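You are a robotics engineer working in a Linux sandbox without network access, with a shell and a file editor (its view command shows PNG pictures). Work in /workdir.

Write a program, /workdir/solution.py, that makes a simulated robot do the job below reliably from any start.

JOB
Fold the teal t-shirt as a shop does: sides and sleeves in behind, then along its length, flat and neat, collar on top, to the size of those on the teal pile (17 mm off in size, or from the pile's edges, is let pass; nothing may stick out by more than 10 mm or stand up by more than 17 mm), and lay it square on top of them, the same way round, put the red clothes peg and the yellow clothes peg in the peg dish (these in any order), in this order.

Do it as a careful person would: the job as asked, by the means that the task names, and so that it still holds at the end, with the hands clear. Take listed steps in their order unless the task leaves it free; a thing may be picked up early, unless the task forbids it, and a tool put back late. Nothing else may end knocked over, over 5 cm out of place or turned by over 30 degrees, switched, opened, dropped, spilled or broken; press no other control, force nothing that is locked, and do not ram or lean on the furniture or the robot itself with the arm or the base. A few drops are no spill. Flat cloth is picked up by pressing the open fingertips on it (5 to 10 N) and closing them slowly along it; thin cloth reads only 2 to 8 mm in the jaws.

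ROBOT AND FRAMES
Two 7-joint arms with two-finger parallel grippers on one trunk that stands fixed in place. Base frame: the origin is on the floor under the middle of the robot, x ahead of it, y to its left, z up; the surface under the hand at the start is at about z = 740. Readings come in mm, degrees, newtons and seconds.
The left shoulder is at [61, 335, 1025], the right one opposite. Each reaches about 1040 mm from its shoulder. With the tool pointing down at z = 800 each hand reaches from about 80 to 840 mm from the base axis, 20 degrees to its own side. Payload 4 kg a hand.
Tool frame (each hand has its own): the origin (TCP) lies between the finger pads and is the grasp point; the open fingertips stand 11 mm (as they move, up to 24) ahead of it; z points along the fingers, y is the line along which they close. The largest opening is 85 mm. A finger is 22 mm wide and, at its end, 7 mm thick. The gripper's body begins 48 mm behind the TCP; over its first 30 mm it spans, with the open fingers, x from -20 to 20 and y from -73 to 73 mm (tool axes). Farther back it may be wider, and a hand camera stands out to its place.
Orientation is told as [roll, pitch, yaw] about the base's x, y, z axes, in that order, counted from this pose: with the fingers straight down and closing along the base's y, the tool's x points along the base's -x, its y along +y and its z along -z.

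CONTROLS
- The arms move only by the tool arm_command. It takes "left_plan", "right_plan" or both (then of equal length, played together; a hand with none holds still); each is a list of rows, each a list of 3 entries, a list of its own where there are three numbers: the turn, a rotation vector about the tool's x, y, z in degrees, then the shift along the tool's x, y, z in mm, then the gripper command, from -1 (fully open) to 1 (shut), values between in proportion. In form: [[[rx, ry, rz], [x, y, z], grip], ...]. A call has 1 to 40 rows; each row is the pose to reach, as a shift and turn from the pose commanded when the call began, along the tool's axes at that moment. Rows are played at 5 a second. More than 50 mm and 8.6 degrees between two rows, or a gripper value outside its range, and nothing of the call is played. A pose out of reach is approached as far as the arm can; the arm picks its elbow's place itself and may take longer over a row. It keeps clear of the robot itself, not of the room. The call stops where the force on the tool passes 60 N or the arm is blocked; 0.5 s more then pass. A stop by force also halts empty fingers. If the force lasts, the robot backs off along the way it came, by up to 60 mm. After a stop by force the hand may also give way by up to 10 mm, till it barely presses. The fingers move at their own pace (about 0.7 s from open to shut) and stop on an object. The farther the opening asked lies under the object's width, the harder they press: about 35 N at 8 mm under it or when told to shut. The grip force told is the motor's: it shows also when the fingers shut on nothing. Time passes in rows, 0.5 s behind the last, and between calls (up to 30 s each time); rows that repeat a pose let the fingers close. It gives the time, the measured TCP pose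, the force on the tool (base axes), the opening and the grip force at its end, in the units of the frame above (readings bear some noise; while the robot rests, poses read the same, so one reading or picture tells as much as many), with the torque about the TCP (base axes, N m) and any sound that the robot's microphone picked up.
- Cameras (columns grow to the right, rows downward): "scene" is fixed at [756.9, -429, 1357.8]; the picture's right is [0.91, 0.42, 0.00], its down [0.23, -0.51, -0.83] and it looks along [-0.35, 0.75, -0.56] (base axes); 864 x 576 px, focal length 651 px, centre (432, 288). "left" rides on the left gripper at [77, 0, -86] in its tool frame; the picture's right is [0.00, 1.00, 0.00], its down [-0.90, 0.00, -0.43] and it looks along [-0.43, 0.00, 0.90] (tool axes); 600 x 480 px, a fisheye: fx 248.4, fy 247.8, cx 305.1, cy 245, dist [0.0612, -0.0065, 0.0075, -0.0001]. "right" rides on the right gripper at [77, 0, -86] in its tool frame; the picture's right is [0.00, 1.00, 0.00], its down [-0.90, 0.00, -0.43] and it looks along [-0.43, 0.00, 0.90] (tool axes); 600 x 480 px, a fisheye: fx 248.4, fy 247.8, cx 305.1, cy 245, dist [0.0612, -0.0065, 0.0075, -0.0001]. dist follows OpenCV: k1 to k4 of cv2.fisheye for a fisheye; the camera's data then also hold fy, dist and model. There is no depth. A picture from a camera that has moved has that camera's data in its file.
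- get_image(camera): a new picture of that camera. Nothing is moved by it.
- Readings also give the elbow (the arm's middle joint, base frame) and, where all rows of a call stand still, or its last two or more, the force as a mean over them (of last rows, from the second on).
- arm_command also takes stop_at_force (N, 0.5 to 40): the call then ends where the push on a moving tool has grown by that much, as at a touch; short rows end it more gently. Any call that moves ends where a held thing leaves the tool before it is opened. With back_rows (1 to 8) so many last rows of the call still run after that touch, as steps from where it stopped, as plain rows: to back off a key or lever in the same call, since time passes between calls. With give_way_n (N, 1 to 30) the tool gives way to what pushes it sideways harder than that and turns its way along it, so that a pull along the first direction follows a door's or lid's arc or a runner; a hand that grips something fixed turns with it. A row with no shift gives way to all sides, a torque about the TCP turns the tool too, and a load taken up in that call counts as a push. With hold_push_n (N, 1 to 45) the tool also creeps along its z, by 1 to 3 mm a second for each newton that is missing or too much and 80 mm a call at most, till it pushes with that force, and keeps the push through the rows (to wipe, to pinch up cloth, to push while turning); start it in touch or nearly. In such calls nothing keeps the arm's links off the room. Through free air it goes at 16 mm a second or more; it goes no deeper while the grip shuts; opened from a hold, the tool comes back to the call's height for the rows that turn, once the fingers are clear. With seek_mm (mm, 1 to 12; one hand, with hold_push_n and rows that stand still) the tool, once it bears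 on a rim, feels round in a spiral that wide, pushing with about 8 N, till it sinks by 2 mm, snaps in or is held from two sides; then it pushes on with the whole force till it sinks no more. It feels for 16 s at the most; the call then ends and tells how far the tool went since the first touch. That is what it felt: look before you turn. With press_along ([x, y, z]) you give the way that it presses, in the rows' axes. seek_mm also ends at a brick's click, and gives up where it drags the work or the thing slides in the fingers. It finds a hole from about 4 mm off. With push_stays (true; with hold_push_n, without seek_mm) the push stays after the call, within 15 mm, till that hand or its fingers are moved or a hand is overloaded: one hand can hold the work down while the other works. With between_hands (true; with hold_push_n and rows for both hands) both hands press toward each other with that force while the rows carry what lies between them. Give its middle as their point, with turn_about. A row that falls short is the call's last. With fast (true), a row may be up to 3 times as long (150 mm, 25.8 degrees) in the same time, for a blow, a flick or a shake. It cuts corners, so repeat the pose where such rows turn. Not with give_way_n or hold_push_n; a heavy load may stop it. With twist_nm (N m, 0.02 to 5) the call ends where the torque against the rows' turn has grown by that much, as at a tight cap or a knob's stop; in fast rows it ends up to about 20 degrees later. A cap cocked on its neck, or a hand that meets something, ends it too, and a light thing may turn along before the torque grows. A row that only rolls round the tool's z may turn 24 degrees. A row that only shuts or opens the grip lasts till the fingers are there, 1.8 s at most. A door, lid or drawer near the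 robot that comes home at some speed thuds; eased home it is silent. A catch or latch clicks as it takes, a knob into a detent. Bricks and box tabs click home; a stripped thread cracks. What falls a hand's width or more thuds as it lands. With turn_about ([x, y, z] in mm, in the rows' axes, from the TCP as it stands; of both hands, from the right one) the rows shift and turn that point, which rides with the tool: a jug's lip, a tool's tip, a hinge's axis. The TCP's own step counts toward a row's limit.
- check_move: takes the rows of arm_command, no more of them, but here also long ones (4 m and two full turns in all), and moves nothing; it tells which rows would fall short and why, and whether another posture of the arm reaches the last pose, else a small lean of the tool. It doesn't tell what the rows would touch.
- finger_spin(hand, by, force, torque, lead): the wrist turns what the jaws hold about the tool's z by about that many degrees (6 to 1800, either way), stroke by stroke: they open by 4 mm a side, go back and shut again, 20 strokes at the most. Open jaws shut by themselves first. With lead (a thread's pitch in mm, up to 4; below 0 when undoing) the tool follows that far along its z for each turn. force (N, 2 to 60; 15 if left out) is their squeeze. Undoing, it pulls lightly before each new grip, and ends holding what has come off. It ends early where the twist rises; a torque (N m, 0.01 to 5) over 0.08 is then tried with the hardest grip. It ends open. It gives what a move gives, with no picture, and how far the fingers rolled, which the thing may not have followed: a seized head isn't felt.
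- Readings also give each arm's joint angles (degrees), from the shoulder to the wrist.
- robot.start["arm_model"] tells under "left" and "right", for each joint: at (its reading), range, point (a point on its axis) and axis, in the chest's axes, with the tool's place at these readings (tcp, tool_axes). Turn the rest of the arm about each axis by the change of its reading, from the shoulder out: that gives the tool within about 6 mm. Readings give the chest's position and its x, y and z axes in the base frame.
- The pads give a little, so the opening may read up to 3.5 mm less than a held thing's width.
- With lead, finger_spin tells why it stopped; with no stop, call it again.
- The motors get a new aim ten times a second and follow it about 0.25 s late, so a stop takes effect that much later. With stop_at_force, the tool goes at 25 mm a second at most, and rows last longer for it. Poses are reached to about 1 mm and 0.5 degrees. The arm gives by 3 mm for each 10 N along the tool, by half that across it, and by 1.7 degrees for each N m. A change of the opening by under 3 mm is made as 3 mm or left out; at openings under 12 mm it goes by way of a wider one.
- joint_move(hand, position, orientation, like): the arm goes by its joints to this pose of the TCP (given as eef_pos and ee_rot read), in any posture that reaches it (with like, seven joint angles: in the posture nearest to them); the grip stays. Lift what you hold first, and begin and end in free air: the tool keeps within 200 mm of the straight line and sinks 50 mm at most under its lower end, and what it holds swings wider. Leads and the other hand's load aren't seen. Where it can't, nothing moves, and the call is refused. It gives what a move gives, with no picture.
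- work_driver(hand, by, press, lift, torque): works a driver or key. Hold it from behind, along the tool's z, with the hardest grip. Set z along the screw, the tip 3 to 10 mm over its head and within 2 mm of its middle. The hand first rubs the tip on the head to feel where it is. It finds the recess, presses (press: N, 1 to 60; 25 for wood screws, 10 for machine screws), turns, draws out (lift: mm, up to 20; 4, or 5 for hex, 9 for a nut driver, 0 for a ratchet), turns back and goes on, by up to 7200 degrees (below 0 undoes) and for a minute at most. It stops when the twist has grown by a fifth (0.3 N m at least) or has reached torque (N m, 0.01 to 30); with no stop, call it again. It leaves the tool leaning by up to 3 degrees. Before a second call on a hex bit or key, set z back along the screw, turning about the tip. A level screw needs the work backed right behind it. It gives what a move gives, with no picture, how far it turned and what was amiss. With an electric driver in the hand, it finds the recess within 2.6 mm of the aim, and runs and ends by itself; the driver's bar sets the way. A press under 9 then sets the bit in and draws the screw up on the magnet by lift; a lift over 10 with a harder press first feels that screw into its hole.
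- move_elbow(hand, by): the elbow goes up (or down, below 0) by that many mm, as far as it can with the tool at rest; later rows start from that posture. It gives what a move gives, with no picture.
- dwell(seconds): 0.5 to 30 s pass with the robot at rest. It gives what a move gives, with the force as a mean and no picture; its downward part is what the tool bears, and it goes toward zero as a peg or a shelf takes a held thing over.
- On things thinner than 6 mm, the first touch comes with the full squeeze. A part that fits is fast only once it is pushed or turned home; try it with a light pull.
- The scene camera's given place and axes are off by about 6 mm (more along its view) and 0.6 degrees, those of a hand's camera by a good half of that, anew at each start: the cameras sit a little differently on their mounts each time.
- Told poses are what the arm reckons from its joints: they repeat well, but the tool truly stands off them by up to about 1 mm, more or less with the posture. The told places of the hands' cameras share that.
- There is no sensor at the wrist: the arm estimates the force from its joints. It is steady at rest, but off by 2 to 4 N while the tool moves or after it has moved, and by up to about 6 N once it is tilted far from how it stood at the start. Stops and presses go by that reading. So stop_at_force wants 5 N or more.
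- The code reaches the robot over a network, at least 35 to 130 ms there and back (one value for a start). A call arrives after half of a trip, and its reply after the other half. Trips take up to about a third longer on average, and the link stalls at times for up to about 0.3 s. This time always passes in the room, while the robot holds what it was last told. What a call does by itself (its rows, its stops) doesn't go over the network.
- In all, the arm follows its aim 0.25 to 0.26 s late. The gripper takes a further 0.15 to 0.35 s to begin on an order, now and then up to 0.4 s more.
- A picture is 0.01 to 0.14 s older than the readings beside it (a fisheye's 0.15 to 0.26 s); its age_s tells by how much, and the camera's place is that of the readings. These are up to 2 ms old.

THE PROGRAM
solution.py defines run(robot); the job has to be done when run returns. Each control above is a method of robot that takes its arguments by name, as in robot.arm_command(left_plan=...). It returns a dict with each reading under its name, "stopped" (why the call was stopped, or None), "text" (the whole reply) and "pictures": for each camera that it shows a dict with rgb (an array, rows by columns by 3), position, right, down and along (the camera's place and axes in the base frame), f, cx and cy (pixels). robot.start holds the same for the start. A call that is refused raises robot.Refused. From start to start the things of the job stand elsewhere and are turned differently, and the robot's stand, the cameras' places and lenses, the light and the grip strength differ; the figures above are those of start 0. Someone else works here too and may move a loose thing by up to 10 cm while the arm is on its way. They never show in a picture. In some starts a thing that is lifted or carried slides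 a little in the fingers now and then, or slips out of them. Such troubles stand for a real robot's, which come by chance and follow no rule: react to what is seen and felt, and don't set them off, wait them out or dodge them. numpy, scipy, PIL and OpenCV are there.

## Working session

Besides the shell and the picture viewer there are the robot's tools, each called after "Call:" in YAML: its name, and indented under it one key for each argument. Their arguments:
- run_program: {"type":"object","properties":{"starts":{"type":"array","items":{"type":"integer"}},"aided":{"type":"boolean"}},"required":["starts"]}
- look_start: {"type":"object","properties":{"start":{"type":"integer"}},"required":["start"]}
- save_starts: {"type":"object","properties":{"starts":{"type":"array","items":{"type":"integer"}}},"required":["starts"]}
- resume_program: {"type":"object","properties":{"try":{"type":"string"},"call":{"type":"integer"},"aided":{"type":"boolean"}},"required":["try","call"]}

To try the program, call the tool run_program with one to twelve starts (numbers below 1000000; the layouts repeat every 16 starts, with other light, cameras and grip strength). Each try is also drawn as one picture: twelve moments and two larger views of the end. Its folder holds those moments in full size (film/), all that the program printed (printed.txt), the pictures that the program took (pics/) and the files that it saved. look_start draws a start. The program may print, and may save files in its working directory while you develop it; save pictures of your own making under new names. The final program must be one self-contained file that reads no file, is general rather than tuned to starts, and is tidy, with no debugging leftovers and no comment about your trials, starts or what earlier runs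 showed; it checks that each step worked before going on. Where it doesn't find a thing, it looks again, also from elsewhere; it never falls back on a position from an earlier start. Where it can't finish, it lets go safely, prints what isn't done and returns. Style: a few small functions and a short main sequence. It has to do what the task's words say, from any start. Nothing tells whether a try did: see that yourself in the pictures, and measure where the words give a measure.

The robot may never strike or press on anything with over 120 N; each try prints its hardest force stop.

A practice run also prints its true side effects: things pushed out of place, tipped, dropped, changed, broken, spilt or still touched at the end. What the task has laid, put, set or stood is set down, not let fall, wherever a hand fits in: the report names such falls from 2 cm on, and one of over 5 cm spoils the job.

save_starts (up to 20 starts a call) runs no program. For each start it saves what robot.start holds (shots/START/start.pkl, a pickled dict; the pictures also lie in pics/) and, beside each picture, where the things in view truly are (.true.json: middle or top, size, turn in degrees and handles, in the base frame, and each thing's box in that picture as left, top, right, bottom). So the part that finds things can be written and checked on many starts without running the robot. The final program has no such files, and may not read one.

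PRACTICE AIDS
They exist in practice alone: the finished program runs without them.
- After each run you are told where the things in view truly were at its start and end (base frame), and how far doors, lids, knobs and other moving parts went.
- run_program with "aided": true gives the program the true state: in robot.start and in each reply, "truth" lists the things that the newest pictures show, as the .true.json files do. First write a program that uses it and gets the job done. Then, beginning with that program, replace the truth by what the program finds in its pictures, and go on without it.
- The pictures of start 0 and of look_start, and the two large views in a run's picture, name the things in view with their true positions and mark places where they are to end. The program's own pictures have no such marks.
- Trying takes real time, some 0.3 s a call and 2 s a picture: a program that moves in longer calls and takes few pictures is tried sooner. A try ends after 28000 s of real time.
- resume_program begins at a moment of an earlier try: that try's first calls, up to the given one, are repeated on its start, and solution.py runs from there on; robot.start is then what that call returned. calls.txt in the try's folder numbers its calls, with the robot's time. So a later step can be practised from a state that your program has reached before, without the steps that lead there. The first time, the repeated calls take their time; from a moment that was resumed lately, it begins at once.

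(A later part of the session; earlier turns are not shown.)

```bash
cd /workdir; cat dev/p/6fold* dev/p/8main*
```

```text
# ---------------------------------------------------------------- folding

def see_folds(arms, room, shirt, z):
    """The outline of the partly folded shirt, in the shirt's own frame."""
    return shirt.own(see_shirt(arms, room, shirt.base([-LENGTH / 2 + 30, 0]), z)[1])


def sleeve_tip(own, side):
    sleeve = own[own[:, 0] < -230]
    station = sleeve[side * sleeve[:, 1] > (side * sleeve[:, 1]).max() - 8, 0].mean()
    return np.array([station, edges_between(own, station - 6, station + 6)[int(side > 0)] - side * 15])


def fold_sides(arms, room, shirt, flat):
    """Folds in the side seams, then the sleeves, so that a strip is left that will settle to the pile's width."""
    def fold_in(hand, pick, flat_spot, width, reach):
        pinch(arms, {arms.only(hand): shirt.base(pick)}, {hand: shirt.heading}, gap=28)
        fold_over(arms, {hand: shirt.base([flat_spot[0], SIDE[hand] * width - flat_spot[1]])}, reach=reach)

    for hand, edge in zip(HANDS[::-1], edges_between(flat, -95, -85)):
        fold_in(hand, [-90, edge - SIDE[hand] * 13], [-90, SIDE[hand] * (HEM / 2 - 13)], room.pile.width + 9, 22)
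    own = see_folds(arms, room, shirt, TABLE + 6)
    for hand in HANDS:
        fold_in(hand, sleeve_tip(own, SIDE[hand]), sleeve_tip(flat, SIDE[hand]), room.pile.width + 1, 12)
    return see_folds(arms, room, shirt, TABLE + 8)


def far_edge(own, across):
    """How far ahead an outline reaches at each of these places across it."""
    return np.array([np.median(own[(np.abs(own[:, 1] - b) < 12) & (own[:, 0] > own[:, 0].max() - 45), 0]) for b in across])


def fold_length(arms, room, shirt, own):
    """Brings the hem of the strip over to its collar; gives the outline of the pack."""
    stations = np.arange(own[:, 0].min() + 40, own[:, 0].max() - 25, 25)
    edges = edges_at(own, stations)
    strip = centred(shirt, stations, edges)
    own = strip.own(shirt.base(own))
    hem, neck = far_edge(own, [0])[0], own[:, 0].min()
    if abs(hem - neck - LENGTH) > 30 or np.abs(np.diff(edges) - room.pile.width + 10).max() > 45:
        raise Trouble("the sides did not fold in evenly")
    across = edges_between(own, hem - 25, hem - 8)[::-1] - [11, -11]
    picks = np.c_[far_edge(own, across - [12, -12]) - 15, across]
    pinch(arms, dict(zip(HANDS, strip.base(picks))),
          {hand: strip.heading - 60 * SIDE[hand] for hand in HANDS}, {hand: 33 * unit(strip.heading - 60 * SIDE[hand]) for hand in HANDS}, firm=2)
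    attitudes = {hand: np.r_[180 + strip.heading - 100 * SIDE[hand], -30 * SIDE[hand] * strip.left] for hand in HANDS}
    fold_over(arms, dict(zip(HANDS, strip.base(np.c_[[neck + 52] * 2, across]))), attitudes, rise=0.38, end=28)
    return see_folds(arms, room, shirt, TABLE + 12)


def measure_pack(room, shirt, own):
    """The folded shirt's frame, at the middle of its fold and looking away from its collar, and its width there."""
    end = crowding(own[own[:, 0] > own[:, 0].max() - 60, 0])[0]
    edges = edges_at(own, end + np.arange(-25, -175, -35))
    widths = np.diff(edges).ravel()
    if not (-22 < end - own[:, 0].min() - room.pile.length < 12 and -22 < widths.max() - room.pile.width < 25 and np.ptp(widths) < 32):
        raise Trouble("the folded t-shirt is not of the pile's size")
    across = edges[0].mean() + np.linspace(-0.35, 0.35, 5) * widths[0]
    slope, middle_end = np.polyfit(across - across[2], far_edge(own, across), 1)
    return Frame(shirt.base([middle_end, across[2]]), shirt.heading - np.degrees(slope)), widths[0]


# ---------------------------------------------------------------- stacking

def slide_pile(arms, room, goal):
    """Pushes the pile sideways to a new frame, low down with both fingertips, and measures it anew."""
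    pile, turn = room.pile, goal.heading - room.pile.frame.heading
    ahead, left = Frame(pile.frame.origin, goal.heading - turn / 2).own(goal.origin)
    side, slant = np.sign(left), np.clip(ahead / abs(left), -0.6, 0.6)
    shift = Frame([0, 0], goal.heading - turn / 2).base([slant * abs(left), left])

    def pose(share, off, up, lean):
        frame = Frame(pile.frame.origin + shift * share, pile.frame.heading + turn * share)
        spot = frame.base([-slant * pile.width / 2, -side * (pile.width / 2 + off)])
        return np.r_[spot, TABLE + up + 0.55 * abs(lean @ frame.ahead), 270 + frame.heading, lean, 66, 0]

    wish = pose(0, 40, 40, 16 * side * pile.frame.left)
    lean = arms.route({arms.only("right"): [wish[PLACE]]}, {"right": wish[ATTITUDE]})["right"][0][LEAN]
    arms.travel({"right": np.r_[wish[:2], pile.top + 90]}, {"right": np.r_[wish[YAW], lean]}, 66)
    arms.play({"right": [pose(0, 40, 80, lean)]})
    if arms.play({"right": [pose(0, 40, 9, lean)]}, stop_at_force=12):
        arms.play({"right": [pose(share, 10, 9, lean) for share in np.linspace(0, 1, 5)]}, stop_at_force=30)
    arms.shift(["right"], [((0, 0, 0), 80), (np.r_[-side * 28 * goal.left, 0], 80)])
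    arms.move({"right": [arms.pose["right"][PLACE] + np.r_[-side * 20 * goal.left, 130]]}, {"right": arms.pose["right"][ATTITUDE]})
    room.pile = pile._replace(frame=find_pile(arms, pile.top, goal.origin).frame)


def beyond_reach(frame):
    """How far the far corner of the pile, were it here, lies beyond the left hand's easy reach."""
    return size(frame.base([100, 74]) - SHOULDER["left"][:2]) - 950


def bring_pile_near(arms, room, pack):
    """Slides the pile toward the folded shirt, no farther than it takes for both hands to reach over it."""
    for _ in range(3):
        pile = room.pile
        if beyond_reach(pile.frame) < 0:
            return

        def cost(goal):
            corners = rectangle(goal, pile.length, pile.width)
            cramped = max(pack.own(corners)[:, 1].max() + pile.width / 2 + 50, room.near + 15 - corners[:, 0].min(), 0)
            return size(goal.origin - pile.frame.origin) + 2 * abs(goal.heading - pile.frame.heading) + 20 * max(beyond_reach(goal) + 20, 0) + 30 * cramped

        goals = [Frame(Frame(pile.frame.origin, pile.frame.heading + turn / 2).base([slant * by, by]), pile.frame.heading + turn)
                 for by in range(25, 400, 5) for slant in (0, -0.2, -0.4) for turn in (0, 0.05 * by, 0.1 * by)]
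        slide_pile(arms, room, min(goals, key=cost))


def put_pile_back(arms, room, home):
    for _ in range(3):
        if abs(room.pile.frame.own(home.origin)[1]) > 15:
            slide_pile(arms, room, home)
    if size(room.pile.frame.origin - home.origin) > 40 or abs(room.pile.frame.heading - home.heading) > 20:
        raise Trouble("the pile is not back at its place")


def lay_on_pile(arms, room, pack, width, aim):
    """Takes the pack by its fold, so that it hangs collar down, and draws it onto the pile over the far edge."""
    place, top = Frame(room.pile.frame.base(aim), room.pile.frame.heading), room.pile.top
    spots = {hand: pack.base([-14, SIDE[hand] * (width / 2 - 16)]) for hand in HANDS}
    pinch(arms, spots, dict.fromkeys(HANDS, pack.heading - 90), {"left": -42 * pack.left, "right": 0}, firm=4, gap=44, floor=1)

    def attitudes(frame, tip=0):
        return {"left": np.r_[90 + frame.heading, tip * frame.ahead - 42 * frame.left], "right": np.r_[90 + frame.heading, tip * frame.ahead]}

    hold = Hold(arms)
    hold.through([(pack.base([-back, 0]), TABLE + up) for back, up in ((24, 60), (54, 130), (104, 200), (134, 270), (134, 310))],
                 attitudes=attitudes(pack), pace=35)
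    hold.bring(place.base([130, 0]), top + 250, place.heading, attitudes(place))
    stations = ((150, 215), (150, 175), (140, 145), (105, 135), (60, 125), (20, 105), (-20, 78), (-50, 50), (-70, 26), (-76, 12))
    hold.through([(place.base([ahead, 0]), top + up) for ahead, up in stations], attitudes=attitudes(place, 20), pace=30)
    release(arms, dict.fromkeys(HANDS, -place.ahead), 30)


def pat_flat(arms, room):
    """Presses down the middle of the laid shirt, then its fold."""
    frame, top = room.pile.frame, room.pile.top
    attitude = np.r_[180 + frame.heading, 0, 0]
    spots = [frame.base(spot) for spot in ((25, 0), (-20, 0), (-86, 0), (-86, 58), (-86, -58))]
    arms.travel({arms.only("right"): np.r_[spots[0], top + 90]}, {"right": attitude}, 30)
    arms.play({"right": [np.r_[spot, top + up, attitude, 30, 0] for spot in spots for up in (56, 11, 11, 56)]})


def offset_on_pile(arms, room):
    """How far the laid shirt is from the pile's middle (ahead, left), and whether it lies well."""
    pile = room.pile
    view = View(arms.look(arms.only("right"), pile.frame.origin, 340), pile.frame.origin, pile.top + 12, 220, 1.0)
    laid = pile_in(view, pile.top)
    if laid is None:
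        return np.zeros(2), False
    own = pile.frame.own(view.cloth()[0])
    mark = pile.frame.own(middle(view.print_on(view.cloth()[0])))
    beyond = (np.abs(own).max(0) - [pile.length / 2, pile.width / 2]).max()
    return mark, beyond < 20 and np.abs(mark).max() < 15 and abs(laid.frame.heading - pile.frame.heading) < 7


def take_off_pile(arms, room):
    """Moves the shirt from the pile back to the free part of the table, unless it can be taken there."""
    pile = room.pile
    if not View(arms.look(arms.only("right"), room.centre, 420), room.centre, half=440).cloth(pile):
        pinch(arms, {"right": pile.frame.base([-60, 0])}, gap=44, floor=pile.top - TABLE + 1)
        carry(arms, {"right": [np.r_[pile.frame.origin, pile.top + up] for up in (150, 450)]})
        put_down(arms, room)


def fold_and_stack(arms, room, aim):
    """One go at the shirt; gives its offset on the pile and whether it lies well there."""
    shirt, flat = spread_shirt(arms, room)
    pack, width = measure_pack(room, shirt, fold_length(arms, room, shirt, fold_sides(arms, room, shirt, flat)))
    room.pile = find_pile(arms, room.pile.top, room.pile.frame.origin)
    home = room.pile.frame
    try:
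        bring_pile_near(arms, room, pack)
        lay_on_pile(arms, room, pack, width, aim)
        pat_flat(arms, room)
        return offset_on_pile(arms, room)
    finally:
        put_down(arms, room)
        put_pile_back(arms, room, home)


def stack_shirt(arms, room):
    aim = np.zeros(2)
    for attempt in range(4):
        try:
            if attempt:
                take_off_pile(arms, room)
            offset, good = fold_and_stack(arms, room, aim)
            if good:
                return
            aim = np.clip(aim - offset / 2, -12, 12)
        except Trouble:
            put_down(arms, room)
    raise Trouble("the t-shirt does not lie neatly folded on the pile")


# ---------------------------------------------------------------- the job

def attempt(arms, room, step, *details):
    """Runs one step of the job; where it fails, lets go safely and tells what is not done."""
    try:
        step(arms, room, *details)
    except (Trouble, arms.robot.Refused) as trouble:
        print("Not done:", trouble)
        if step is not put_down:
            attempt(arms, room, put_down)


def run(robot):
    arms = Arms(robot)
    try:
        room = survey(arms)
    except (Trouble, robot.Refused) as trouble:
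        print("Nothing is done:", trouble)
        return
    attempt(arms, room, clear_pegs_away)
    attempt(arms, room, stack_shirt)
    attempt(arms, room, put_peg_in_dish, "red")
    attempt(arms, room, put_peg_in_dish, "yellow")
    attempt(arms, room, lambda arms, room: arms.rest(*HANDS))
```

```bash
cd /workdir; cat dev/p/2see* dev/p/3room* dev/p/7pegs*
```

```text
# ---------------------------------------------------------------- seeing

FINGERS_IN_PICTURE = np.array([(175, 268), (245, 268), (262, 375), (350, 375), (368, 268), (440, 268), (545, 480), (65, 480)])
PEG_HUES = {"red": (-25, 22), "yellow": (32, 75)}
Pile = namedtuple("Pile", "frame length width top")
Dish = namedtuple("Dish", "centre radius")
DISH_RIM, DISH_FLOOR = TABLE + 42, TABLE + 7
PRINT_BELOW_TOP = 5
# The shirt when flat: the hem's width, its length, and half its outline from the hem to the neck.
HEM, LENGTH = 317.0, 430.0
HALF_SHIRT = np.array([(0, HEM / 2), (-255, HEM / 2), (-265, 195), (-345, 225), (-400, 125), (-LENGTH, 50)])


def pixels(picture, points):
    x, y, z = ((points - picture["position"]) @ picture[axis] for axis in ("right", "down", "along"))
    off_axis = np.hypot(x, y) + 1e-9
    angle = np.arctan2(off_axis, z)
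    scale = angle * np.polyval([*picture["dist"][::-1], 1], angle ** 2) / off_axis
    return np.stack([picture["cx"] + picture["f"] * scale * x, picture["cy"] + picture["fy"] * scale * y], -1)


def disc(radius):
    return cv2.getStructuringElement(cv2.MORPH_ELLIPSE, (2 * radius + 1, 2 * radius + 1))


def area(outline):
    return cv2.contourArea(np.float32(outline))


def middle(outline):
    moments = cv2.moments(np.float32(outline))
    return np.array([moments["m10"], moments["m01"]]) / moments["m00"]


def rectangle(frame, length, width):
    return frame.base(np.array([(1, 1), (-1, 1), (-1, -1), (1, -1)]) * [length / 2, width / 2])


class View:
    """A hand camera's picture, redrawn as a map of the plane at height z, with the table's colour as white."""

    def __init__(self, picture, centre, z=TABLE + 4, half=400, cell=2.0):
        self.eye, self.z, self.cell, self.corner = picture["position"], z, cell, np.asarray(centre) - half
        steps = np.arange(0, 2 * half, cell)
        spots = pixels(picture, np.stack(np.meshgrid(self.corner[0] + steps, self.corner[1] + steps, [z]), -1)[:, :, 0]).astype(np.float32)
        clear = cv2.circle(np.zeros(picture["rgb"].shape[:2], np.uint8), (int(picture["cx"]), int(picture["cy"])), 285, 1, -1)
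        self.seen = cv2.remap(cv2.fillPoly(clear, [FINGERS_IN_PICTURE], 0), spots, None, cv2.INTER_NEAREST) > 0
        rgb = cv2.remap(cv2.GaussianBlur(picture["rgb"], (0, 0), 0.6), spots, None, cv2.INTER_LINEAR).astype(np.float32) + 1
        pale = rgb.min(2)
        self.rgb = rgb / np.median(rgb[self.seen & (pale > 0.75 * np.percentile(pale[self.seen], 95))], 0)
        red, green, blue = self.rgb.transpose(2, 0, 1)
        self.teal = self.seen & (green > 1.24 * red) & (green > 0.85 * blue) & (blue > 1.05 * red)
        self.hue = np.degrees(np.arctan2(0.866 * (green - blue), red - (green + blue) / 2))
        self.orange = self.seen & (red > 1.4 * blue) & (red > 1.2 * green) & (red > 0.2)

    def outlines(self, mask, least=0):
        """The outlines of a mask's blobs in the base frame, the largest first."""
        found = cv2.findContours(mask.astype(np.uint8), cv2.RETR_EXTERNAL, cv2.CHAIN_APPROX_NONE)[0]
        found = [self.corner + contour[:, 0] * self.cell for contour in found]
        return sorted((outline for outline in found if area(outline) > least), key=area, reverse=True)

    def inside(self, outline):
        cells = np.round((outline - self.corner) / self.cell).astype(np.int32)
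        return cv2.fillPoly(np.zeros(self.seen.shape, np.uint8), [cells], 1) > 0

    def moved_to(self, points, z, to):
        """Where points at height z appear on the plane at height `to`."""
        return self.eye[:2] + (points - self.eye[:2]) * (self.eye[2] - to) / (self.eye[2] - z)

    def cloth(self, pile=None):
        """The outlines of teal things, without the pile if that is given."""
        mask = cv2.morphologyEx(self.teal.astype(np.uint8), cv2.MORPH_CLOSE, disc(1))
        if pile:
            corners = rectangle(pile.frame, pile.length + 22, pile.width + 22)
            corners = np.r_[self.moved_to(corners, TABLE, self.z), self.moved_to(corners, pile.top, self.z)]
            mask[self.inside(cv2.convexHull(np.float32(corners))[:, 0])] = 0
        return self.outlines(cv2.morphologyEx(mask, cv2.MORPH_OPEN, disc(1)), 8000)

    def print_on(self, cloth):
        """The outline of the orange print on a piece of cloth, if it shows."""
        pale = (self.inside(cloth) & ~self.teal & (self.rgb[..., 0] > 0.45)).astype(np.uint8)
        for outline in self.outlines(cv2.morphologyEx(pale, cv2.MORPH_OPEN, disc(int(6 / self.cell))), 300):
            red, _, blue = np.median(self.rgb[self.inside(outline)], 0)
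            if red > 1.2 * blue:
                return outline

    def lettering_on(self, cloth):
        """Whether the line of lettering, which is wider than the print, shows on a piece of cloth."""
        pale = (cv2.erode(np.uint8(self.inside(cloth)), disc(int(12 / self.cell))) > 0) & ~self.teal & (self.rgb[..., 0] > 0.5)
        return pale.sum() > 20 and max(cv2.minAreaRect(np.float32(np.argwhere(pale)))[1]) * self.cell > 95

    def table(self):
        """The table's near edge (x) and its left edge (y)."""
        pale = (self.rgb.min(2) > 0.58) & (self.rgb.min(2) > 0.75 * self.rgb.max(2)) & self.seen
        top = self.inside(self.outlines(cv2.morphologyEx(pale.astype(np.uint8), cv2.MORPH_OPEN, disc(6)))[0])
        near = int(np.percentile(top.argmax(1)[top.any(1)], 35))
        left = np.percentile(len(top) - top[::-1, near + 10:near + 130].argmax(0), 50)
        return tuple(self.corner + np.array([near, left]) * self.cell)

    def dish(self):
        for outline in self.outlines(cv2.morphologyEx(self.orange.astype(np.uint8), cv2.MORPH_OPEN, disc(5)), 9000):
            centre, radius = cv2.minEnclosingCircle(np.float32(outline))
            if radius < 100 and area(outline) > 0.8 * np.pi * radius ** 2:
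                return Dish(np.array(centre), radius)

    def peg_in(self, dish, colour):
        """Whether something redder, or yellower, than the dish itself lies in it."""
        within = self.inside(dish.centre + unit(np.arange(0, 360, 10)) * 0.85 * dish.radius)
        off = self.hue - np.median(self.hue[within])
        differs = within & (off < -7 if colour == "red" else off > 14)
        return cv2.morphologyEx(np.uint8(differs), cv2.MORPH_OPEN, disc(1)).sum() * self.cell ** 2 > 130

    def pegs(self, colour):
        """The frames of the pegs of that colour that lie on the bare table."""
        red, _, blue = self.rgb.transpose(2, 0, 1)
        tint = (red - blue) / red
        tint -= cv2.medianBlur(np.uint8(np.clip(tint, -0.5, 0.5) * 200 + 100), 2 * int(35 / self.cell) + 1) / 200 - 0.5
        low, high = PEG_HUES[colour]
        mask = (self.seen & (tint > 0.13) & (red > 0.2) & (self.hue > low) & (self.hue < high)).astype(np.uint8)
        bare, found = self.seen & (self.rgb.min(2) > np.maximum(0.72 * self.rgb.max(2), 0.33)), []
        for outline in self.outlines(cv2.morphologyEx(mask, cv2.MORPH_CLOSE, disc(int(6 / self.cell))), 350):
            centre, sides, _ = cv2.minAreaRect(np.float32(outline))
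            around = self.inside(centre + (outline - centre) * 2) & ~self.inside(centre + (outline - centre) * 1.6)
            if 50 < max(sides) < 100 and 11 < min(sides) < 42 and bare[around].sum() > 0.72 * around.sum():
                moments = cv2.moments(np.float32(outline))
                heading = np.degrees(np.arctan2(2 * moments["mu11"], moments["mu20"] - moments["mu02"])) / 2
                own = Frame(middle(outline), heading).own(outline)
                found.append(Frame(middle(outline) + unit(heading) * (own[:, 0].max() + own[:, 0].min()) / 2, heading))
        return found


def crowding(values):
    """Where values crowd most, and how much they crowd."""
    counts, edges = np.histogram(values, np.arange(-600, 600.5))
    counts = cv2.GaussianBlur(counts.astype(float), (0, 0), 2.0).ravel()
    return edges[counts.argmax()] + 0.5, (counts ** 2).sum()


def squared_up(outline, centre, heading, spread=40):
    """The frame in which an outline's straight edges run ahead and across; its origin stays at centre."""
    frames = [Frame(centre, heading + turn) for turn in np.arange(-spread, spread, 0.5)]
    return max(frames, key=lambda frame: sum(crowding(values)[1] for values in frame.own(outline).T))


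def pile_in(view, top):
    """The pile in a view drawn at the height of its top: a rectangle with the print nearer to the collar than the lettering."""
    for cloth in view.cloth():
        mark = view.print_on(cloth)
        if mark is None or area(mark) < 1500:
            continue
        centre = middle(mark)
        lettering = view.inside(cloth) & (view.rgb.min(2) > 0.55) & ~view.inside(centre + (mark - centre) * 1.25)
        lettering &= cv2.erode(view.inside(cloth).astype(np.uint8), disc(int(10 / view.cell))) > 0
        if lettering.any():
            away = centre - view.corner - np.argwhere(lettering)[:, ::-1].mean(0) * view.cell
            frame = squared_up(cloth[size(cloth - centre) < 180], centre, heading_of(away), 25)
            ahead, left = frame.own(cloth).T
            rear, right, left_edge = (crowding(values)[0] for values in (ahead[ahead < 0], left[left < 0], left[left > 0]))
            front = ahead[np.abs(left) < 75].max()
            return Pile(Frame(frame.base([(front + rear) / 2, (right + left_edge) / 2]), frame.heading), front - rear, left_edge - right, top)


def inward(outline, reach=45):
    """For each point of an outline: the way into the cloth, and how far the point juts out."""
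    steps = int(reach / size(np.diff(outline, axis=0)).mean())
    before, after = np.roll(outline, steps, 0), np.roll(outline, -steps, 0)
    normal = (after - before)[:, ::-1] * [-1, 1] * np.sign(cv2.contourArea(np.float32(outline), oriented=True))
    normal /= size(normal)[:, None] + 1e-9
    return normal, (((before + after) / 2 - outline) * normal).sum(1)


def tip_of(outline, score):
    """A spot to pinch, just inside the jutting point of the outline that scores best."""
    normal, jut = inward(outline)
    best = np.argmax(score + jut)
    return outline[best] + normal[best] * 17


def edges_between(own, near, far):
    """The right and the left limit of an outline (in its own frame) between two stations."""
    across = own[(own[:, 0] >= near) & (own[:, 0] <= far), 1]
    return np.array([across.min(), across.max()]) if len(across) else np.zeros(2)


def edges_at(own, stations):
    return np.array([edges_between(own, a - 8, a + 8) for a in stations])


def centred(frame, stations, edges):
    """The frame moved onto the line that runs midway between these edges."""
    slope, offset = np.polyfit(stations, edges.mean(1), 1)
    return Frame(frame.base([0, offset]), frame.heading + np.degrees(slope))


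def corner_of(own, side):
    """A spot to pinch in the far left (1) or far right (-1) corner of an outline."""
    return own[np.argmax(own @ [1, side])] - [14, side * 13]


def find_hem(outline, toward=None):
    """The hem, a straight edge between two parallel sides: a frame in its middle that looks outward."""
    best, least = None, 6.5
    for heading in np.arange(0, 360, 1.5) if toward is None else toward + np.arange(-30, 30, 1.5):
        frame = Frame(middle(outline), heading)
        own = frame.own(outline)
        end = np.median(own[own[:, 0] > own[:, 0].max() - 25, 0])
        right, left = np.median(edges_at(own, end - np.arange(30, 140, 20)), 0)
        if end > 70 and abs(left - right - HEM) < 26:
            model = [(end - a, b) for a in range(30, 140, 10) for b in (right, left)] + [(end, b) for b in np.linspace(right + 30, left - 30, 20)]
            misses = size(np.array(model)[:, None] - own).min(1)
            miss = misses.mean() + 0.08 * abs(left - right - HEM)
            if miss < least and misses.max() < 24:
                best, least = Frame(frame.base([end, (left + right) / 2]), heading), miss
    return best


# ---------------------------------------------------------------- the table and what stands on it

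class Room:
    """The table's edges, the pile, the dish, and the best place between them for the flat shirt."""

    def __init__(self, near, left, pile, dish):
        self.near, self.left, self.pile, self.dish = near, left, pile, dish
        self.front = max(near + 30, 320)
        shirt = np.linspace(HALF_SHIRT[:-1], HALF_SHIRT[1:], 8).reshape(-1, 2)
        shirt = np.concatenate([shirt * [1, across] for across in np.linspace(-1, 1, 9)])
        frames = [Frame([self.front, y] + unit(turn) * LENGTH, turn)
                  for y in np.arange(pile.frame.origin[1], dish.centre[1], 5) for turn in (-10, -5, 0, 5, 10)]
        self.hem = max(frames, key=lambda f: min(self.margins(f.base(shirt)).min(), 55) - 0.04 * abs(f.origin[1]) - 0.7 * abs(f.heading))
        self.centre = self.hem.base([-LENGTH / 2, 0])
        self.side = 1 if self.centre[1] > 0 else -1

    def margins(self, points):
        """How far points lie beside the pile and beside the dish."""
        beyond = np.abs(self.pile.frame.own(points)) - [self.pile.length / 2 + 8, self.pile.width / 2 + 8]
        return np.array([size(np.maximum(beyond, 0)) + np.minimum(beyond.max(-1), 0), size(points - self.dish.centre) - self.dish.radius])

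    def distance(self, points):
        beside, z = np.maximum(self.margins(points[..., :2]), 0), points[..., 2]
        above = np.maximum([z - self.pile.top, z - DISH_RIM], 0)
        return np.minimum(np.hypot(beside, above).min(0), z - TABLE)


def search(arms, hand, find, z, what, first=None):
    """Looks from one place after another until `find` sees something in the view."""
    arms.only(hand)
    spots = [(560, 220), (480, 420), (720, 220), (560, -50), (420, 100), (700, 420)]
    for spot in ([] if first is None else [first]) + [np.array([x, y * SIDE[hand] - 150 * (hand == "right")], float) for x, y in spots]:
        found = find(View(arms.look(hand, spot, 390), spot, z, 450))
        if found:
            return found
    raise Trouble(f"{what} could not be found")


def find_pile(arms, top, near):
    pile = search(arms, "right", lambda view: pile_in(view, top), top, "the pile", near)
    for _ in range(3):
        spot = pile.frame.origin
        pile = pile_in(View(arms.look("right", spot, 340), spot, top - 13, 200, 1.0), top) or pile
        if size(pile.frame.origin - spot) < 25:
            break
    return pile


def feel_top(arms, spot, top):
    """The height at which the right hand's fingertips meet what was seen at about that height."""
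    arms.travel({"right": np.r_[spot, top + 70]}, gap=30)
    arms.shift(["right"], [((0, 0, top + 30 - arms.pose["right"][Z]), 30)])
    touched = not arms.shift(["right"], [((0, 0, -55), 30)], stop_at_force=9)
    felt = arms.pose["right"][Z]
    arms.shift(["right"], [((0, 0, 50), 30)])
    return felt if touched and abs(felt - top) < 22 else top


def measure_pile(arms):
    """Sights the pile's print from three sides and feels its height, which also tells how the right camera sits on its hand."""
    rough = search(arms, "right", lambda view: pile_in(view, TABLE + 60), TABLE + 60, "the pile")
    spot, sights = rough.frame.origin, []
    for turn, aside in ((80, (0, -70)), (0, (-30, 110)), (-80, (0, -70))):
        view = View(arms.look("right", spot + aside, 340, 180 + bearing("right", spot) + turn), spot, rough.top, 150, 1.0)
        mark = view.print_on(rectangle(rough.frame, rough.length, rough.width))
        if mark is not None:
            sights.append((view, middle(mark), tool_axes(arms.pose["right"][ATTITUDE])[:2, :2]))

    def misfit(guess):
        misses = [view.moved_to(seen, view.z, guess[2]) + axes @ guess[3:] - guess[:2] for view, seen, axes in sights]
        return np.r_[np.ravel(misses), 0.02 * (guess[:3] - [*spot, rough.top]), 0.1 * guess[3:]]

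    fit = least_squares(misfit, [*spot, rough.top, 0, 0]).x
    top = feel_top(arms, fit[:2], fit[2] + PRINT_BELOW_TOP)
    arms.camera_offset["right"] = np.r_[fit[3:], fit[2] + PRINT_BELOW_TOP - top]
    return find_pile(arms, top, fit[:2])


def find_dish(arms, near=None):
    if near is not None:
        dish = View(arms.look(arms.only("left"), near, 130), near, DISH_RIM, 200, 1.0).dish()
        if dish:
            return dish
    return search(arms, "left", View.dish, DISH_RIM, "the dish", near)


def survey(arms):
    arms.rest(*HANDS)
    pile = measure_pile(arms)
    near, left = search(arms, "left", View.table, TABLE, "the table")
    arms.room = Room(near, left, pile, find_dish(arms))
    return arms.room


# ---------------------------------------------------------------- the pegs

PEG_PLACES = {"red": -15, "yellow": 15}


def find_peg(arms, room, colour, near=None):
    def on_table(view):
        return next((peg for peg in view.pegs(colour) if peg.origin[0] > room.near and peg.origin[1] < room.left), None)

    return search(arms, "left", on_table, TABLE + 10, f"the {colour} peg", near)


def yaw_along(heading, spot):
    """The left hand's yaw that sets its fingers either side of something that points this way."""
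    facing = bearing("left", spot)
    return 180 + facing + wrapped(heading - facing, 180)


def pick_peg(arms, room, colour):
    peg = None
    for _ in range(6):
        peg = peg or find_peg(arms, room, colour)
        spot, yaw = peg.origin, yaw_along(peg.heading, peg.origin)
        arms.travel({"left": np.r_[spot - unit(yaw - 180) * 40, TABLE + 110]}, {"left": [yaw, 0, 0]}, 85)
        peg = min(View(arms.picture("left"), spot, TABLE + 12, 170, 1.0).pegs(colour), key=lambda seen: size(seen.origin - spot), default=None)
        if peg is None or size(peg.origin - spot) > 25:
            continue
        attitude = {"left": [yaw_along(peg.heading, peg.origin), 0, 0]}
        arms.move({"left": [np.r_[peg.origin, TABLE + 55], np.r_[peg.origin, TABLE + 24]]}, attitude, 46)
        if arms.shift(["left"], [((0, 0, -21), 46)], stop_at_force=12):
            arms.shift(["left"], [((0, 0, 0), 0)])
            arms.shift(["left"], [((0, 0, 18), 0)])
            if 9 < arms.opening("left") < 30:
                return
        arms.shift(["left"], [((0, 0, 0), 46), ((0, 0, 60), 46)])
        peg = None
    raise Trouble(f"the {colour} peg could not be picked up")


def set_peg_down(arms, spot, floor):
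    """Lowers the held peg onto a spot and opens."""
    attitude = {"left": arms.pose["left"][ATTITUDE]}
    if arms.opening("left") > 6:
        arms.move({"left": [np.r_[spot, max(arms.pose["left"][Z] - 60, floor + 55)], np.r_[spot, floor + 25]]}, attitude)
    if arms.opening("left") > 6:
        arms.shift(["left"], [((0, 0, floor + 4 - arms.pose["left"][Z]), 0)], stop_at_force=9)
    gap = arms.opening("left") + 13
    arms.shift(["left"], [((0, 0, 0), gap), ((0, 0, 70), gap)])


def clear_pegs_away(arms, room):
    """Sets aside the pegs that lie where the shirt is to be spread."""
    limit = room.centre[1] + 295
    for _ in range(6):
        pegs = {colour: find_peg(arms, room, colour) for colour in PEG_HUES}
        colour = min(pegs, key=lambda colour: pegs[colour].origin[1])
        start = pegs.pop(colour).origin
        if start[1] > limit:
            return
        spots = np.stack(np.meshgrid(room.near + np.arange(70, 400, 10), np.arange(limit + 25, room.left - 55, 10)), -1).reshape(-1, 2)
        if not len(spots):
            return
        free = np.min([room.margins(spots).min(0), size(spots - pegs.popitem()[1].origin) - 35, size(spots - SHOULDER["left"][:2]) - 230], 0)
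        spot = spots[np.argmax(np.minimum(free, 75) - 0.05 * size(spots - start))]
        pick_peg(arms, room, colour)
        arms.move({"left": [np.r_[place, TABLE + 60] for place in np.linspace(arms.pose["left"][:2], spot, 3)]}, {"left": [180, 0, 0]})
        set_peg_down(arms, spot, TABLE)


def lies_in_dish(arms, room, colour):
    room.dish = find_dish(arms, room.dish.centre)
    return View(arms.picture("left"), room.dish.centre, DISH_RIM, 200, 1.0).peg_in(room.dish, colour)


def put_peg_in_dish(arms, room, colour):
    for _ in range(4):
        pick_peg(arms, room, colour)
        room.dish = find_dish(arms, room.dish.centre)
        set_peg_down(arms, room.dish.centre + [0, PEG_PLACES[colour]], DISH_FLOOR + 2)
        if lies_in_dish(arms, room, colour):
            return
    raise Trouble(f"the {colour} peg did not get into the dish")
```

```bash
cd /workdir; cat dev/hooks.py dev/e21.py dev/e23.py dev/mk.py dev/q.py dev/fm.py dev/build.sh; ls; ls dev; nproc
```

```text
# ================================================================ development hooks
import time as _time


def log(*a):
    with open("log.txt", "a") as f:
        print(*a, file=f)


def _r(v, n=0):
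    return np.round(np.asarray(v, float), n).astype(int if n == 0 else float).tolist()


_send = Arms.send
def _logged_send(self, rows, **o):
    t0 = _time.time()
    ok = _send(self, rows, **o)
    r = self.reading
    for h, p in rows[-1].items():
        log("  %.1f" % r["clock"], h[0].upper(), "n%d" % len(rows), _r(p), "err %.1f" % size(tcp_of(p) - r[h + "_eef_pos"]), "w", r[h + "_grip_width"], "F", _r(r[h + "_force"]), "j", _r(r[h + "_joint angles"]), "real %.0f" % (_time.time() - t0))
    for line in r["text"].split("\n"):
        if line.strip() and not line.startswith(("clock", "left_", "right_", "chest", "stops so far")) and "joints allow" not in line:
            log("     >", line[:260])
    if not ok:
        log("     !! NOT ARRIVED", r["stopped"])
    return ok
Arms.send = _logged_send


TRUTH, CALLS = {}, [0]
class _Spy:
    def __init__(self, robot):
        self._robot = robot
    def __getattr__(self, name):
        if name in ("arm_command", "joint_move"):
            CALLS[0] += 1
        if name == "joint_move":
            log("## joint_move")
        return getattr(self._robot, name)
    def get_image(self, camera):
        CALLS[0] += 1
        r = self._robot.get_image(camera=camera)
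        for t in r.get("truth") or []:
            if t["name"] == "teal t-shirt":
                TRUTH["shirt"] = {k: _r(t[k]) if k != "lies_open" else t[k] for k in ("own_corners", "neck", "top_z", "corners") if k in t}
                TRUTH["raw"] = t
        return r

_SHOTS = []
def _save():
    view, marks, label = _SHOTS[-1]
    im = np.uint8(np.clip(view.rgb * 225, 0, 255))[..., ::-1].copy()
    px = lambda p: np.int32(np.round((np.asarray(p) - view.corner) / view.cell))
    for kind, p, colour in marks:
        if kind == "line":
            cv2.polylines(im, [px(p)], True, colour, 1)
        else:
            cv2.circle(im, tuple(px(p).tolist()), 4, colour, 2)
    im = im.transpose(1, 0, 2)[::-1, ::-1].copy()
    cv2.putText(im, label, (im.shape[1] // 7, im.shape[0] // 6), 0, 0.55, (255, 0, 255), 2)
    cv2.imwrite("dbg_%02d.png" % len(_SHOTS), im)

def _mark(kind, p, colour):
    if _SHOTS:
        _SHOTS[-1][1].append((kind, p, colour)); _save()

def _shot(view, label):
    del view.teal
    view.teal = None
    if _SHOTS:
        _SHOTS[-1] = None
    _SHOTS.append((view, [], label)); _save()

def _wrap(name, after=None, before=None):
    if name not in globals():
        return
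    f = globals()[name]
    def g(*a, **k):
        if before:
            before(*a, **k)
        try:
            r = f(*a, **k)
        except Trouble as e:
            log("## TROUBLE in", name, e)
            raise
        if after:
            after(r, *a, **k)
        return r
    globals()[name] = g

def _keep(name, arms, a):
    import pickle
    plain = lambda v: ("F", v.origin, v.heading) if isinstance(v, Frame) else v
    room = arms.room
    if room and name in ("spread_shirt", "fold_sides", "fold_length", "lay_on_pile", "put_peg_in_dish", "lay_by_hem"):
        pickle.dump(dict(pose=arms.pose, cam=arms.camera_offset, room=(room.near, room.left, plain(room.pile.frame), tuple(room.pile[1:]), tuple(room.dish)), hem=plain(room.hem),
                         args=[plain(v) for v in a[1:]]), open("state_%03d_%s.pkl" % (CALLS[0], name), "wb"))

def _restore(robot, state):
    arms = Arms(_Spy(robot))
    arms.pose, arms.camera_offset = state["pose"], state["cam"]
    full = lambda v: Frame(v[1], v[2]) if isinstance(v, tuple) and len(v) == 3 and isinstance(v[0], str) else v
    near, left, frame, rest, dish = state["room"]
    arms.room = Room(near, left, Pile(full(frame), *rest), Dish(*dish))
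    arms.room.hem = full(state["hem"])
    return arms, arms.room, [full(v) for v in state["args"]]

def _step(name):
    _wrap(name, before=lambda arms, *a, **k: (log("##", name, "t=%.0f" % arms.reading["clock"], "call", CALLS[0], _time.strftime("%H:%M")), _keep(name, arms, a)))

import copy as _copy
_cloth = View.cloth
def _logged_cloth(self, pile=None):
    r = _cloth(self, pile)
    if pile:
        _shot(_copy.copy(self), "%d" % (len(_SHOTS) + 1))
        log("## dbg", len(_SHOTS), "call", CALLS[0]); log("   truth", TRUTH.get("shirt"))
        if r:
            _mark("line", r[0], (0, 255, 255))
    return r
View.cloth = _logged_cloth
_wrap("pinch", before=lambda arms, spots, *a, **k: [_mark("dot", p, (255, 0, 0) if h == "left" else (0, 0, 255)) for h, p in spots.items()])
_wrap("fold_over", before=lambda arms, goals, *a, **k: [_mark("dot", p, (0, 200, 0)) for h, p in goals.items()])
_wrap("find_hem", after=lambda r, *a: r and (log("## hem", _r(r.origin), _r(r.heading)), _mark("line", r.base([(0, HEM / 2), (0, -HEM / 2)]), (255, 0, 255))))
def _flat_info(r, room, cloth, hem):
    own = hem.own(cloth); length = -own[:, 0].min()
    log("## flat", bool(r), "length", _r(length), "body", _r(edges_at(own, (-50, -130, -210))), "neck", _r(edges_between(own, -length, 14 - length)), "chest", _r(edges_between(own, -350, -270)))
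_wrap("flat_shirt", after=_flat_info)
_wrap("survey", after=lambda m, arms: log("## room near", _r(m.near), "left", _r(m.left), "pile", _r([*m.pile.frame.origin, m.pile.frame.heading, *m.pile[1:]], 1), "dish", _r([*m.dish.centre, m.dish.radius]), "hem", _r([*m.hem.origin, m.hem.heading]), "cam", _r(arms.camera_offset["right"], 1)))
for _n in ("take_both_ends", "take_new_tip", "lay_by_tips", "lay_by_hem", "put_down", "pick_peg", "spread_shirt", "fold_sides", "fold_length", "lay_on_pile", "slide_pile", "put_peg_in_dish"):
    _step(_n)
_wrap("carry")

def _folds_info(own, arms, room, shirt, z):
    lo, hi = own[:, 0].min(), own[:, 0].max()
    log("## folds a", _r([lo, hi]), "edges", _r([edges_between(own, a - 5, a + 5) for a in np.linspace(lo + 30, hi - 15, 6)]))
    if "raw" in TRUTH:
        log("##   true", {k: _r(shirt.own(np.array(TRUTH["raw"][k])[..., :2])) for k in ("own_corners", "neck")}, "top", TRUTH["raw"]["top_z"])
_wrap("see_folds", after=_folds_info)

def _on_pile(arms, room):
    pile = room.pile
    view = View(arms.look(arms.only("right"), pile.frame.origin, 340), pile.frame.origin, pile.top + 12, 200, 1.0)
    cloths = view.cloth()
    mark = view.print_on(cloths[0])
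    own = pile.frame.own(cloths[0])
    log("## on pile a", _r([own[:, 0].min(), own[:, 0].max()]), "edges", _r([edges_between(own, a - 5, a + 5) for a in (-95, -50, 0, 50, 90)]), "print", None if mark is None else _r(pile.frame.own(middle(mark))))
    if "raw" in TRUTH:
        log("##   true", {k: _r(pile.frame.own(np.array(TRUTH["raw"][k])[..., :2])) for k in ("corners", "own_corners", "neck") if k in TRUTH["raw"]}, "top", TRUTH["raw"]["top_z"])
    _shot(view, "pile"); _mark("line", rectangle(pile.frame, pile.length, pile.width), (0, 0, 255))

def _top(arms, label):
    arms.robot.get_image(camera="scene")
    log("## top", label, TRUTH.get("raw", {}).get("top_z"), "centre", TRUTH.get("raw", {}).get("centre"), "call", CALLS[0])

def _side_view(arms, frame, label, off=210):
    hand = arms.only("left")
    spot, att = frame.base([0, off]), np.r_[90 + frame.heading, -68 * frame.left]
    arms.travel({hand: np.r_[spot, 900]}, {hand: att}, 85)
    arms.play({hand: [np.r_[spot, 775, att, 85, 0]]})
    pic = arms.robot.get_image(camera=hand)["pictures"][hand]
    a, z = np.meshgrid(np.arange(150, -150, -0.4) * -1, np.arange(880, 760, -0.4))
    pts = np.concatenate([frame.base(np.stack([-a, 0 * a], -1)), z[..., None]], -1)
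    im = cv2.remap(pic["rgb"], pixels(pic, pts).astype(np.float32), None, cv2.INTER_CUBIC)[..., ::-1].copy()
    for h in (802, 820, 840):
        im[int((880 - h) / 0.4), ::6] = (0, 0, 255)
    cv2.imwrite("side_%s.png" % label, im)
    log("## side", label, TRUTH.get("raw", {}).get("top_z"), "centre", TRUTH.get("raw", {}).get("centre"), "call", CALLS[0])
    arms.play({hand: [np.r_[spot, 900, att, 85, 0]]})

_wrap("feel_top", after=lambda r, arms, spot, top: log("## felt", _r(r, 1), "seen", _r(top, 1)))
_wrap("measure_pack", after=lambda r, *a: log("## pack", _r([*r[0].origin, r[0].heading, r[1]], 1)))
_wrap("slide_pile", after=lambda r, arms, room, goal: log("## slid", _r([*room.pile.frame.origin, room.pile.frame.heading]), "goal", _r([*goal.origin, goal.heading])))
_wrap("lies_in_dish", after=lambda r, arms, room, colour: log("## in dish", colour, r))
_wrap("put_pile_back"); _wrap("fold_and_stack"); _step("take_off_pile"); _step("pat_flat")
def _laid(r, arms, room):
    pile = room.pile
    view = View(arms.picture("right"), pile.frame.origin, pile.top + 12, 200, 1.0)
    own = pile.frame.own(view.cloth()[0]); laid = pile_in(view, pile.top)
    log("## on pile", r[1], "print", _r(r[0]), "turn", laid and _r(laid.frame.heading - pile.frame.heading, 1), "a", _r([own[:, 0].min(), own[:, 0].max()]), "edges", _r(edges_at(own, (-95, -50, 0, 50, 90))), "pile", _r([*pile.frame.origin, pile.frame.heading, pile.length, pile.width]))
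    if "raw" in TRUTH:
        log("##   true", {k: _r(pile.frame.own(np.array(TRUTH["raw"][k])[..., :2])) for k in ("corners", "own_corners", "neck") if k in TRUTH["raw"]}, "top", TRUTH["raw"]["top_z"])
    _shot(view, "pile"); _mark("line", rectangle(pile.frame, pile.length, pile.width), (0, 0, 255))
_wrap("offset_on_pile", after=_laid)

def _pack_info(r, room, shirt, own):
    pack = r[0]; o = pack.own(shirt.base(own)); st = np.arange(-25, -190, -32)
    log("##   pack own a", _r([o[:, 0].min(), o[:, 0].max()]), "edges", _r(edges_at(o, st)), "fold skew vs shirt", _r(pack.heading - shirt.heading, 1))
    if "raw" in TRUTH:
        log("##   true", {k: _r(pack.own(np.array(TRUTH["raw"][k])[..., :2])) for k in ("own_corners", "neck")})
_wrap("measure_pack", after=_pack_info)

_real_run = run
def stack_shirt(arms, room):
    fold_and_stack(arms, room, np.zeros(2))

_wrap("pat_flat", before=lambda arms, room: _top(arms, "before pat"))
_wrap("smooth_hem", before=lambda arms, hem: _top(arms, "before smooth"), after=lambda r, arms, hem: _top(arms, "after smooth"))

def run(robot):
    n = [0]
    def limit(*a, **k):
        n[0] += 1
        if n[0] > 11:
            raise SystemExit
    _wrap("find_hem", after=limit)
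    try:
        _real_run(_Spy(robot))
    except SystemExit:
        log("## gave up")
    log("## end", _time.strftime("%H:%M"))

def lay_on_pile(arms, room, pack, width, aim, floor=TABLE):
    place, top = Frame(room.pile.frame.base(aim), room.pile.frame.heading), room.pile.top
    spots = {hand: pack.base([-14, SIDE[hand] * (width / 2 - 16)]) for hand in HANDS}
    pinch(arms, spots, dict.fromkeys(HANDS, pack.heading - 90 if floor == TABLE else pack.heading + 90), {"left": -42 * place.left, "right": 0}, firm=4, gap=44, floor=floor + 1)

    def attitudes(frame, tip=0):
        return {"left": np.r_[90 + frame.heading, tip * frame.ahead - 42 * frame.left], "right": np.r_[90 + frame.heading, tip * frame.ahead]}

    hold = Hold(arms)
    hold.through([(pack.base([-back, 0]), floor + up) for back, up in ((24, 60), (54, 130), (104, 200), (134, 270), (134, 310))],
                 attitudes=attitudes(pack), pace=35)
    hold.bring(place.base([130, 0]), top + 250, place.heading, attitudes(place))
    drape(arms, hold, place, top, attitudes)

def drape(arms, hold, place, top, attitudes):
    stations = ((150, 215), (150, 175), (140, 145), (105, 135), (60, 125), (20, 105), (-20, 78), (-50, 50), (-68, 26), (-74, 12))
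    hold.through([(place.base([ahead, 0]), top + up) for ahead, up in stations], attitudes=attitudes(place, 20), pace=30)
    release(arms, dict.fromkeys(HANDS, -place.ahead), 30)

def relay(arms, room):
    place, top = room.pile.frame, room.pile.top
    def attitudes(frame, tip=0):
        return {"left": np.r_[90 + frame.heading, tip * frame.ahead - 42 * frame.left], "right": np.r_[90 + frame.heading, tip * frame.ahead]}
    spots = {hand: place.base([-113 + 20, SIDE[hand] * 74]) for hand in HANDS}
    pinch(arms, spots, dict.fromkeys(HANDS, place.heading - 90), {"left": -42 * place.left, "right": 0}, firm=4, gap=44, floor=top + 2)
    hold = Hold(arms)
    hold.through([(place.base([a, 0]), top + up) for a, up in ((-80, 60), (-50, 130), (0, 200), (60, 250), (130, 250))], attitudes=attitudes(place), pace=35)
    drape(arms, hold, place, top, attitudes)

def nudge(arms, room, side, ahead, to):
    frame, top = room.pile.frame, room.pile.top
    attitude = np.r_[270 + frame.heading, 0, 0]
    arms.travel({arms.only("right"): np.r_[frame.base([ahead, side * 135]), top + 80]}, {"right": attitude}, 50)
    arms.play({"right": [np.r_[frame.base([ahead, side * b]), top + up, attitude, 50, 0] for b, up in ((135, 30), (135, 3), (115, 3), (to + 11, 3), (to + 11, 3), (135, 3), (135, 80))]})

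def run(robot):
    arms, room, args = _restore(robot, STATE)
    lay_on_pile(arms, room, *args)
    offset_on_pile(arms, room)
    nudge(arms, room, 1, 45, 82)
    nudge(arms, room, -1, 55, 84)
    offset_on_pile(arms, room)
    relay(arms, room)
    offset_on_pile(arms, room)
    log("## end", arms.reading["clock"], _time.strftime("%H:%M"))
import sys,pickle,subprocess
# mk.py eNN state.pkl : build solution.py with the state embedded
import numpy as np
state=open(sys.argv[2],'rb').read()
subprocess.run(['sh','/workdir/dev/build.sh',sys.argv[1]])
open('/workdir/solution.py','a').write('\nimport pickle as _p\nSTATE=_p.loads(%r)\n'%state)
import sys,re
run=sys.argv[1]; pat=sys.argv[3] if len(sys.argv)>3 else r'flat True|folds|pack own|on pile|true|top before pat'
for k in sys.argv[2].split(','):
    print('==',k); last=None
    for l in open(f'/workdir/runs/{run}_start{k}/log.txt'):
        if l.startswith('##') and re.search(pat,l):
            l=l[2:].strip().replace(', ',',').replace("'",'').replace('own_corners','oc').replace('[[','[').replace(']]',']').replace('],[',' ')
            l=re.sub(r'centre.*|pile \[.*|\{corners.*?oc','',l)
            if l!=last: print(l)
            last=l
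import glob,cv2,numpy as np,sys
# fm.py run k1,k2 [n] [w]: the last n overlays of each start, one row each
run=sys.argv[1]; n=int(sys.argv[3]) if len(sys.argv)>3 else 5; w=int(sys.argv[4]) if len(sys.argv)>4 else 200; per=int(sys.argv[5]) if len(sys.argv)>5 else 2
rows=[]
for k in sys.argv[2].split(','):
    ims=[]
    for f in sorted(glob.glob(f'/workdir/runs/{run}_start{k}/dbg_*.png'))[-n:]:
        im=cv2.imread(f); c=im.shape[0]//5 if im.shape[0]>420 else 50
        im=cv2.resize(im[c:im.shape[0]-c,c:im.shape[0]-c],(w,w),interpolation=cv2.INTER_AREA); cv2.putText(im,k,(w-32,w-6),0,0.5,(255,0,0),2); ims.append(im)
    while len(ims)<n: ims.append(np.zeros((w,w,3),np.uint8))
    rows.append(np.hstack(ims))
while len(rows)%per: rows.append(rows[0]*0)
cv2.imwrite('/workdir/pics/m.png',np.vstack([np.hstack(rows[i:i+per]) for i in range(0,len(rows),per)]))
#!/bin/sh
cd /workdir; if [ -n "$1" ]; then cat dev/p/*.py dev/hooks.py dev/$1.py > solution.py; else cat dev/p/*.py > solution.py; fi; python -m py_compile solution.py
__pycache__
dev
pics
runs
shots
solution.py
start0
base.py
build.sh
cam.py
dm.py
dry.py
e1.py
e10.py
e11.py
e12.py
e13.py
e14.py
e15.py
e16.py
e17.py
e18.py
e19.py
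e2.py
e20.py
e21.py
e22.py
e23.py
e3.py
e4.py
e5.py
e6.py
e7.py
e8.py
e9.py
ed.py
fk.py
fm.py
hooks.py
layouts.py
lint.py
mk.py
mont.py
p
p_028
p_032
pin.py
q.py
sc.py
show.py
sum.py
t1.py
t2.py
t3.py
t4.py
t5.py
t6.py
2
```

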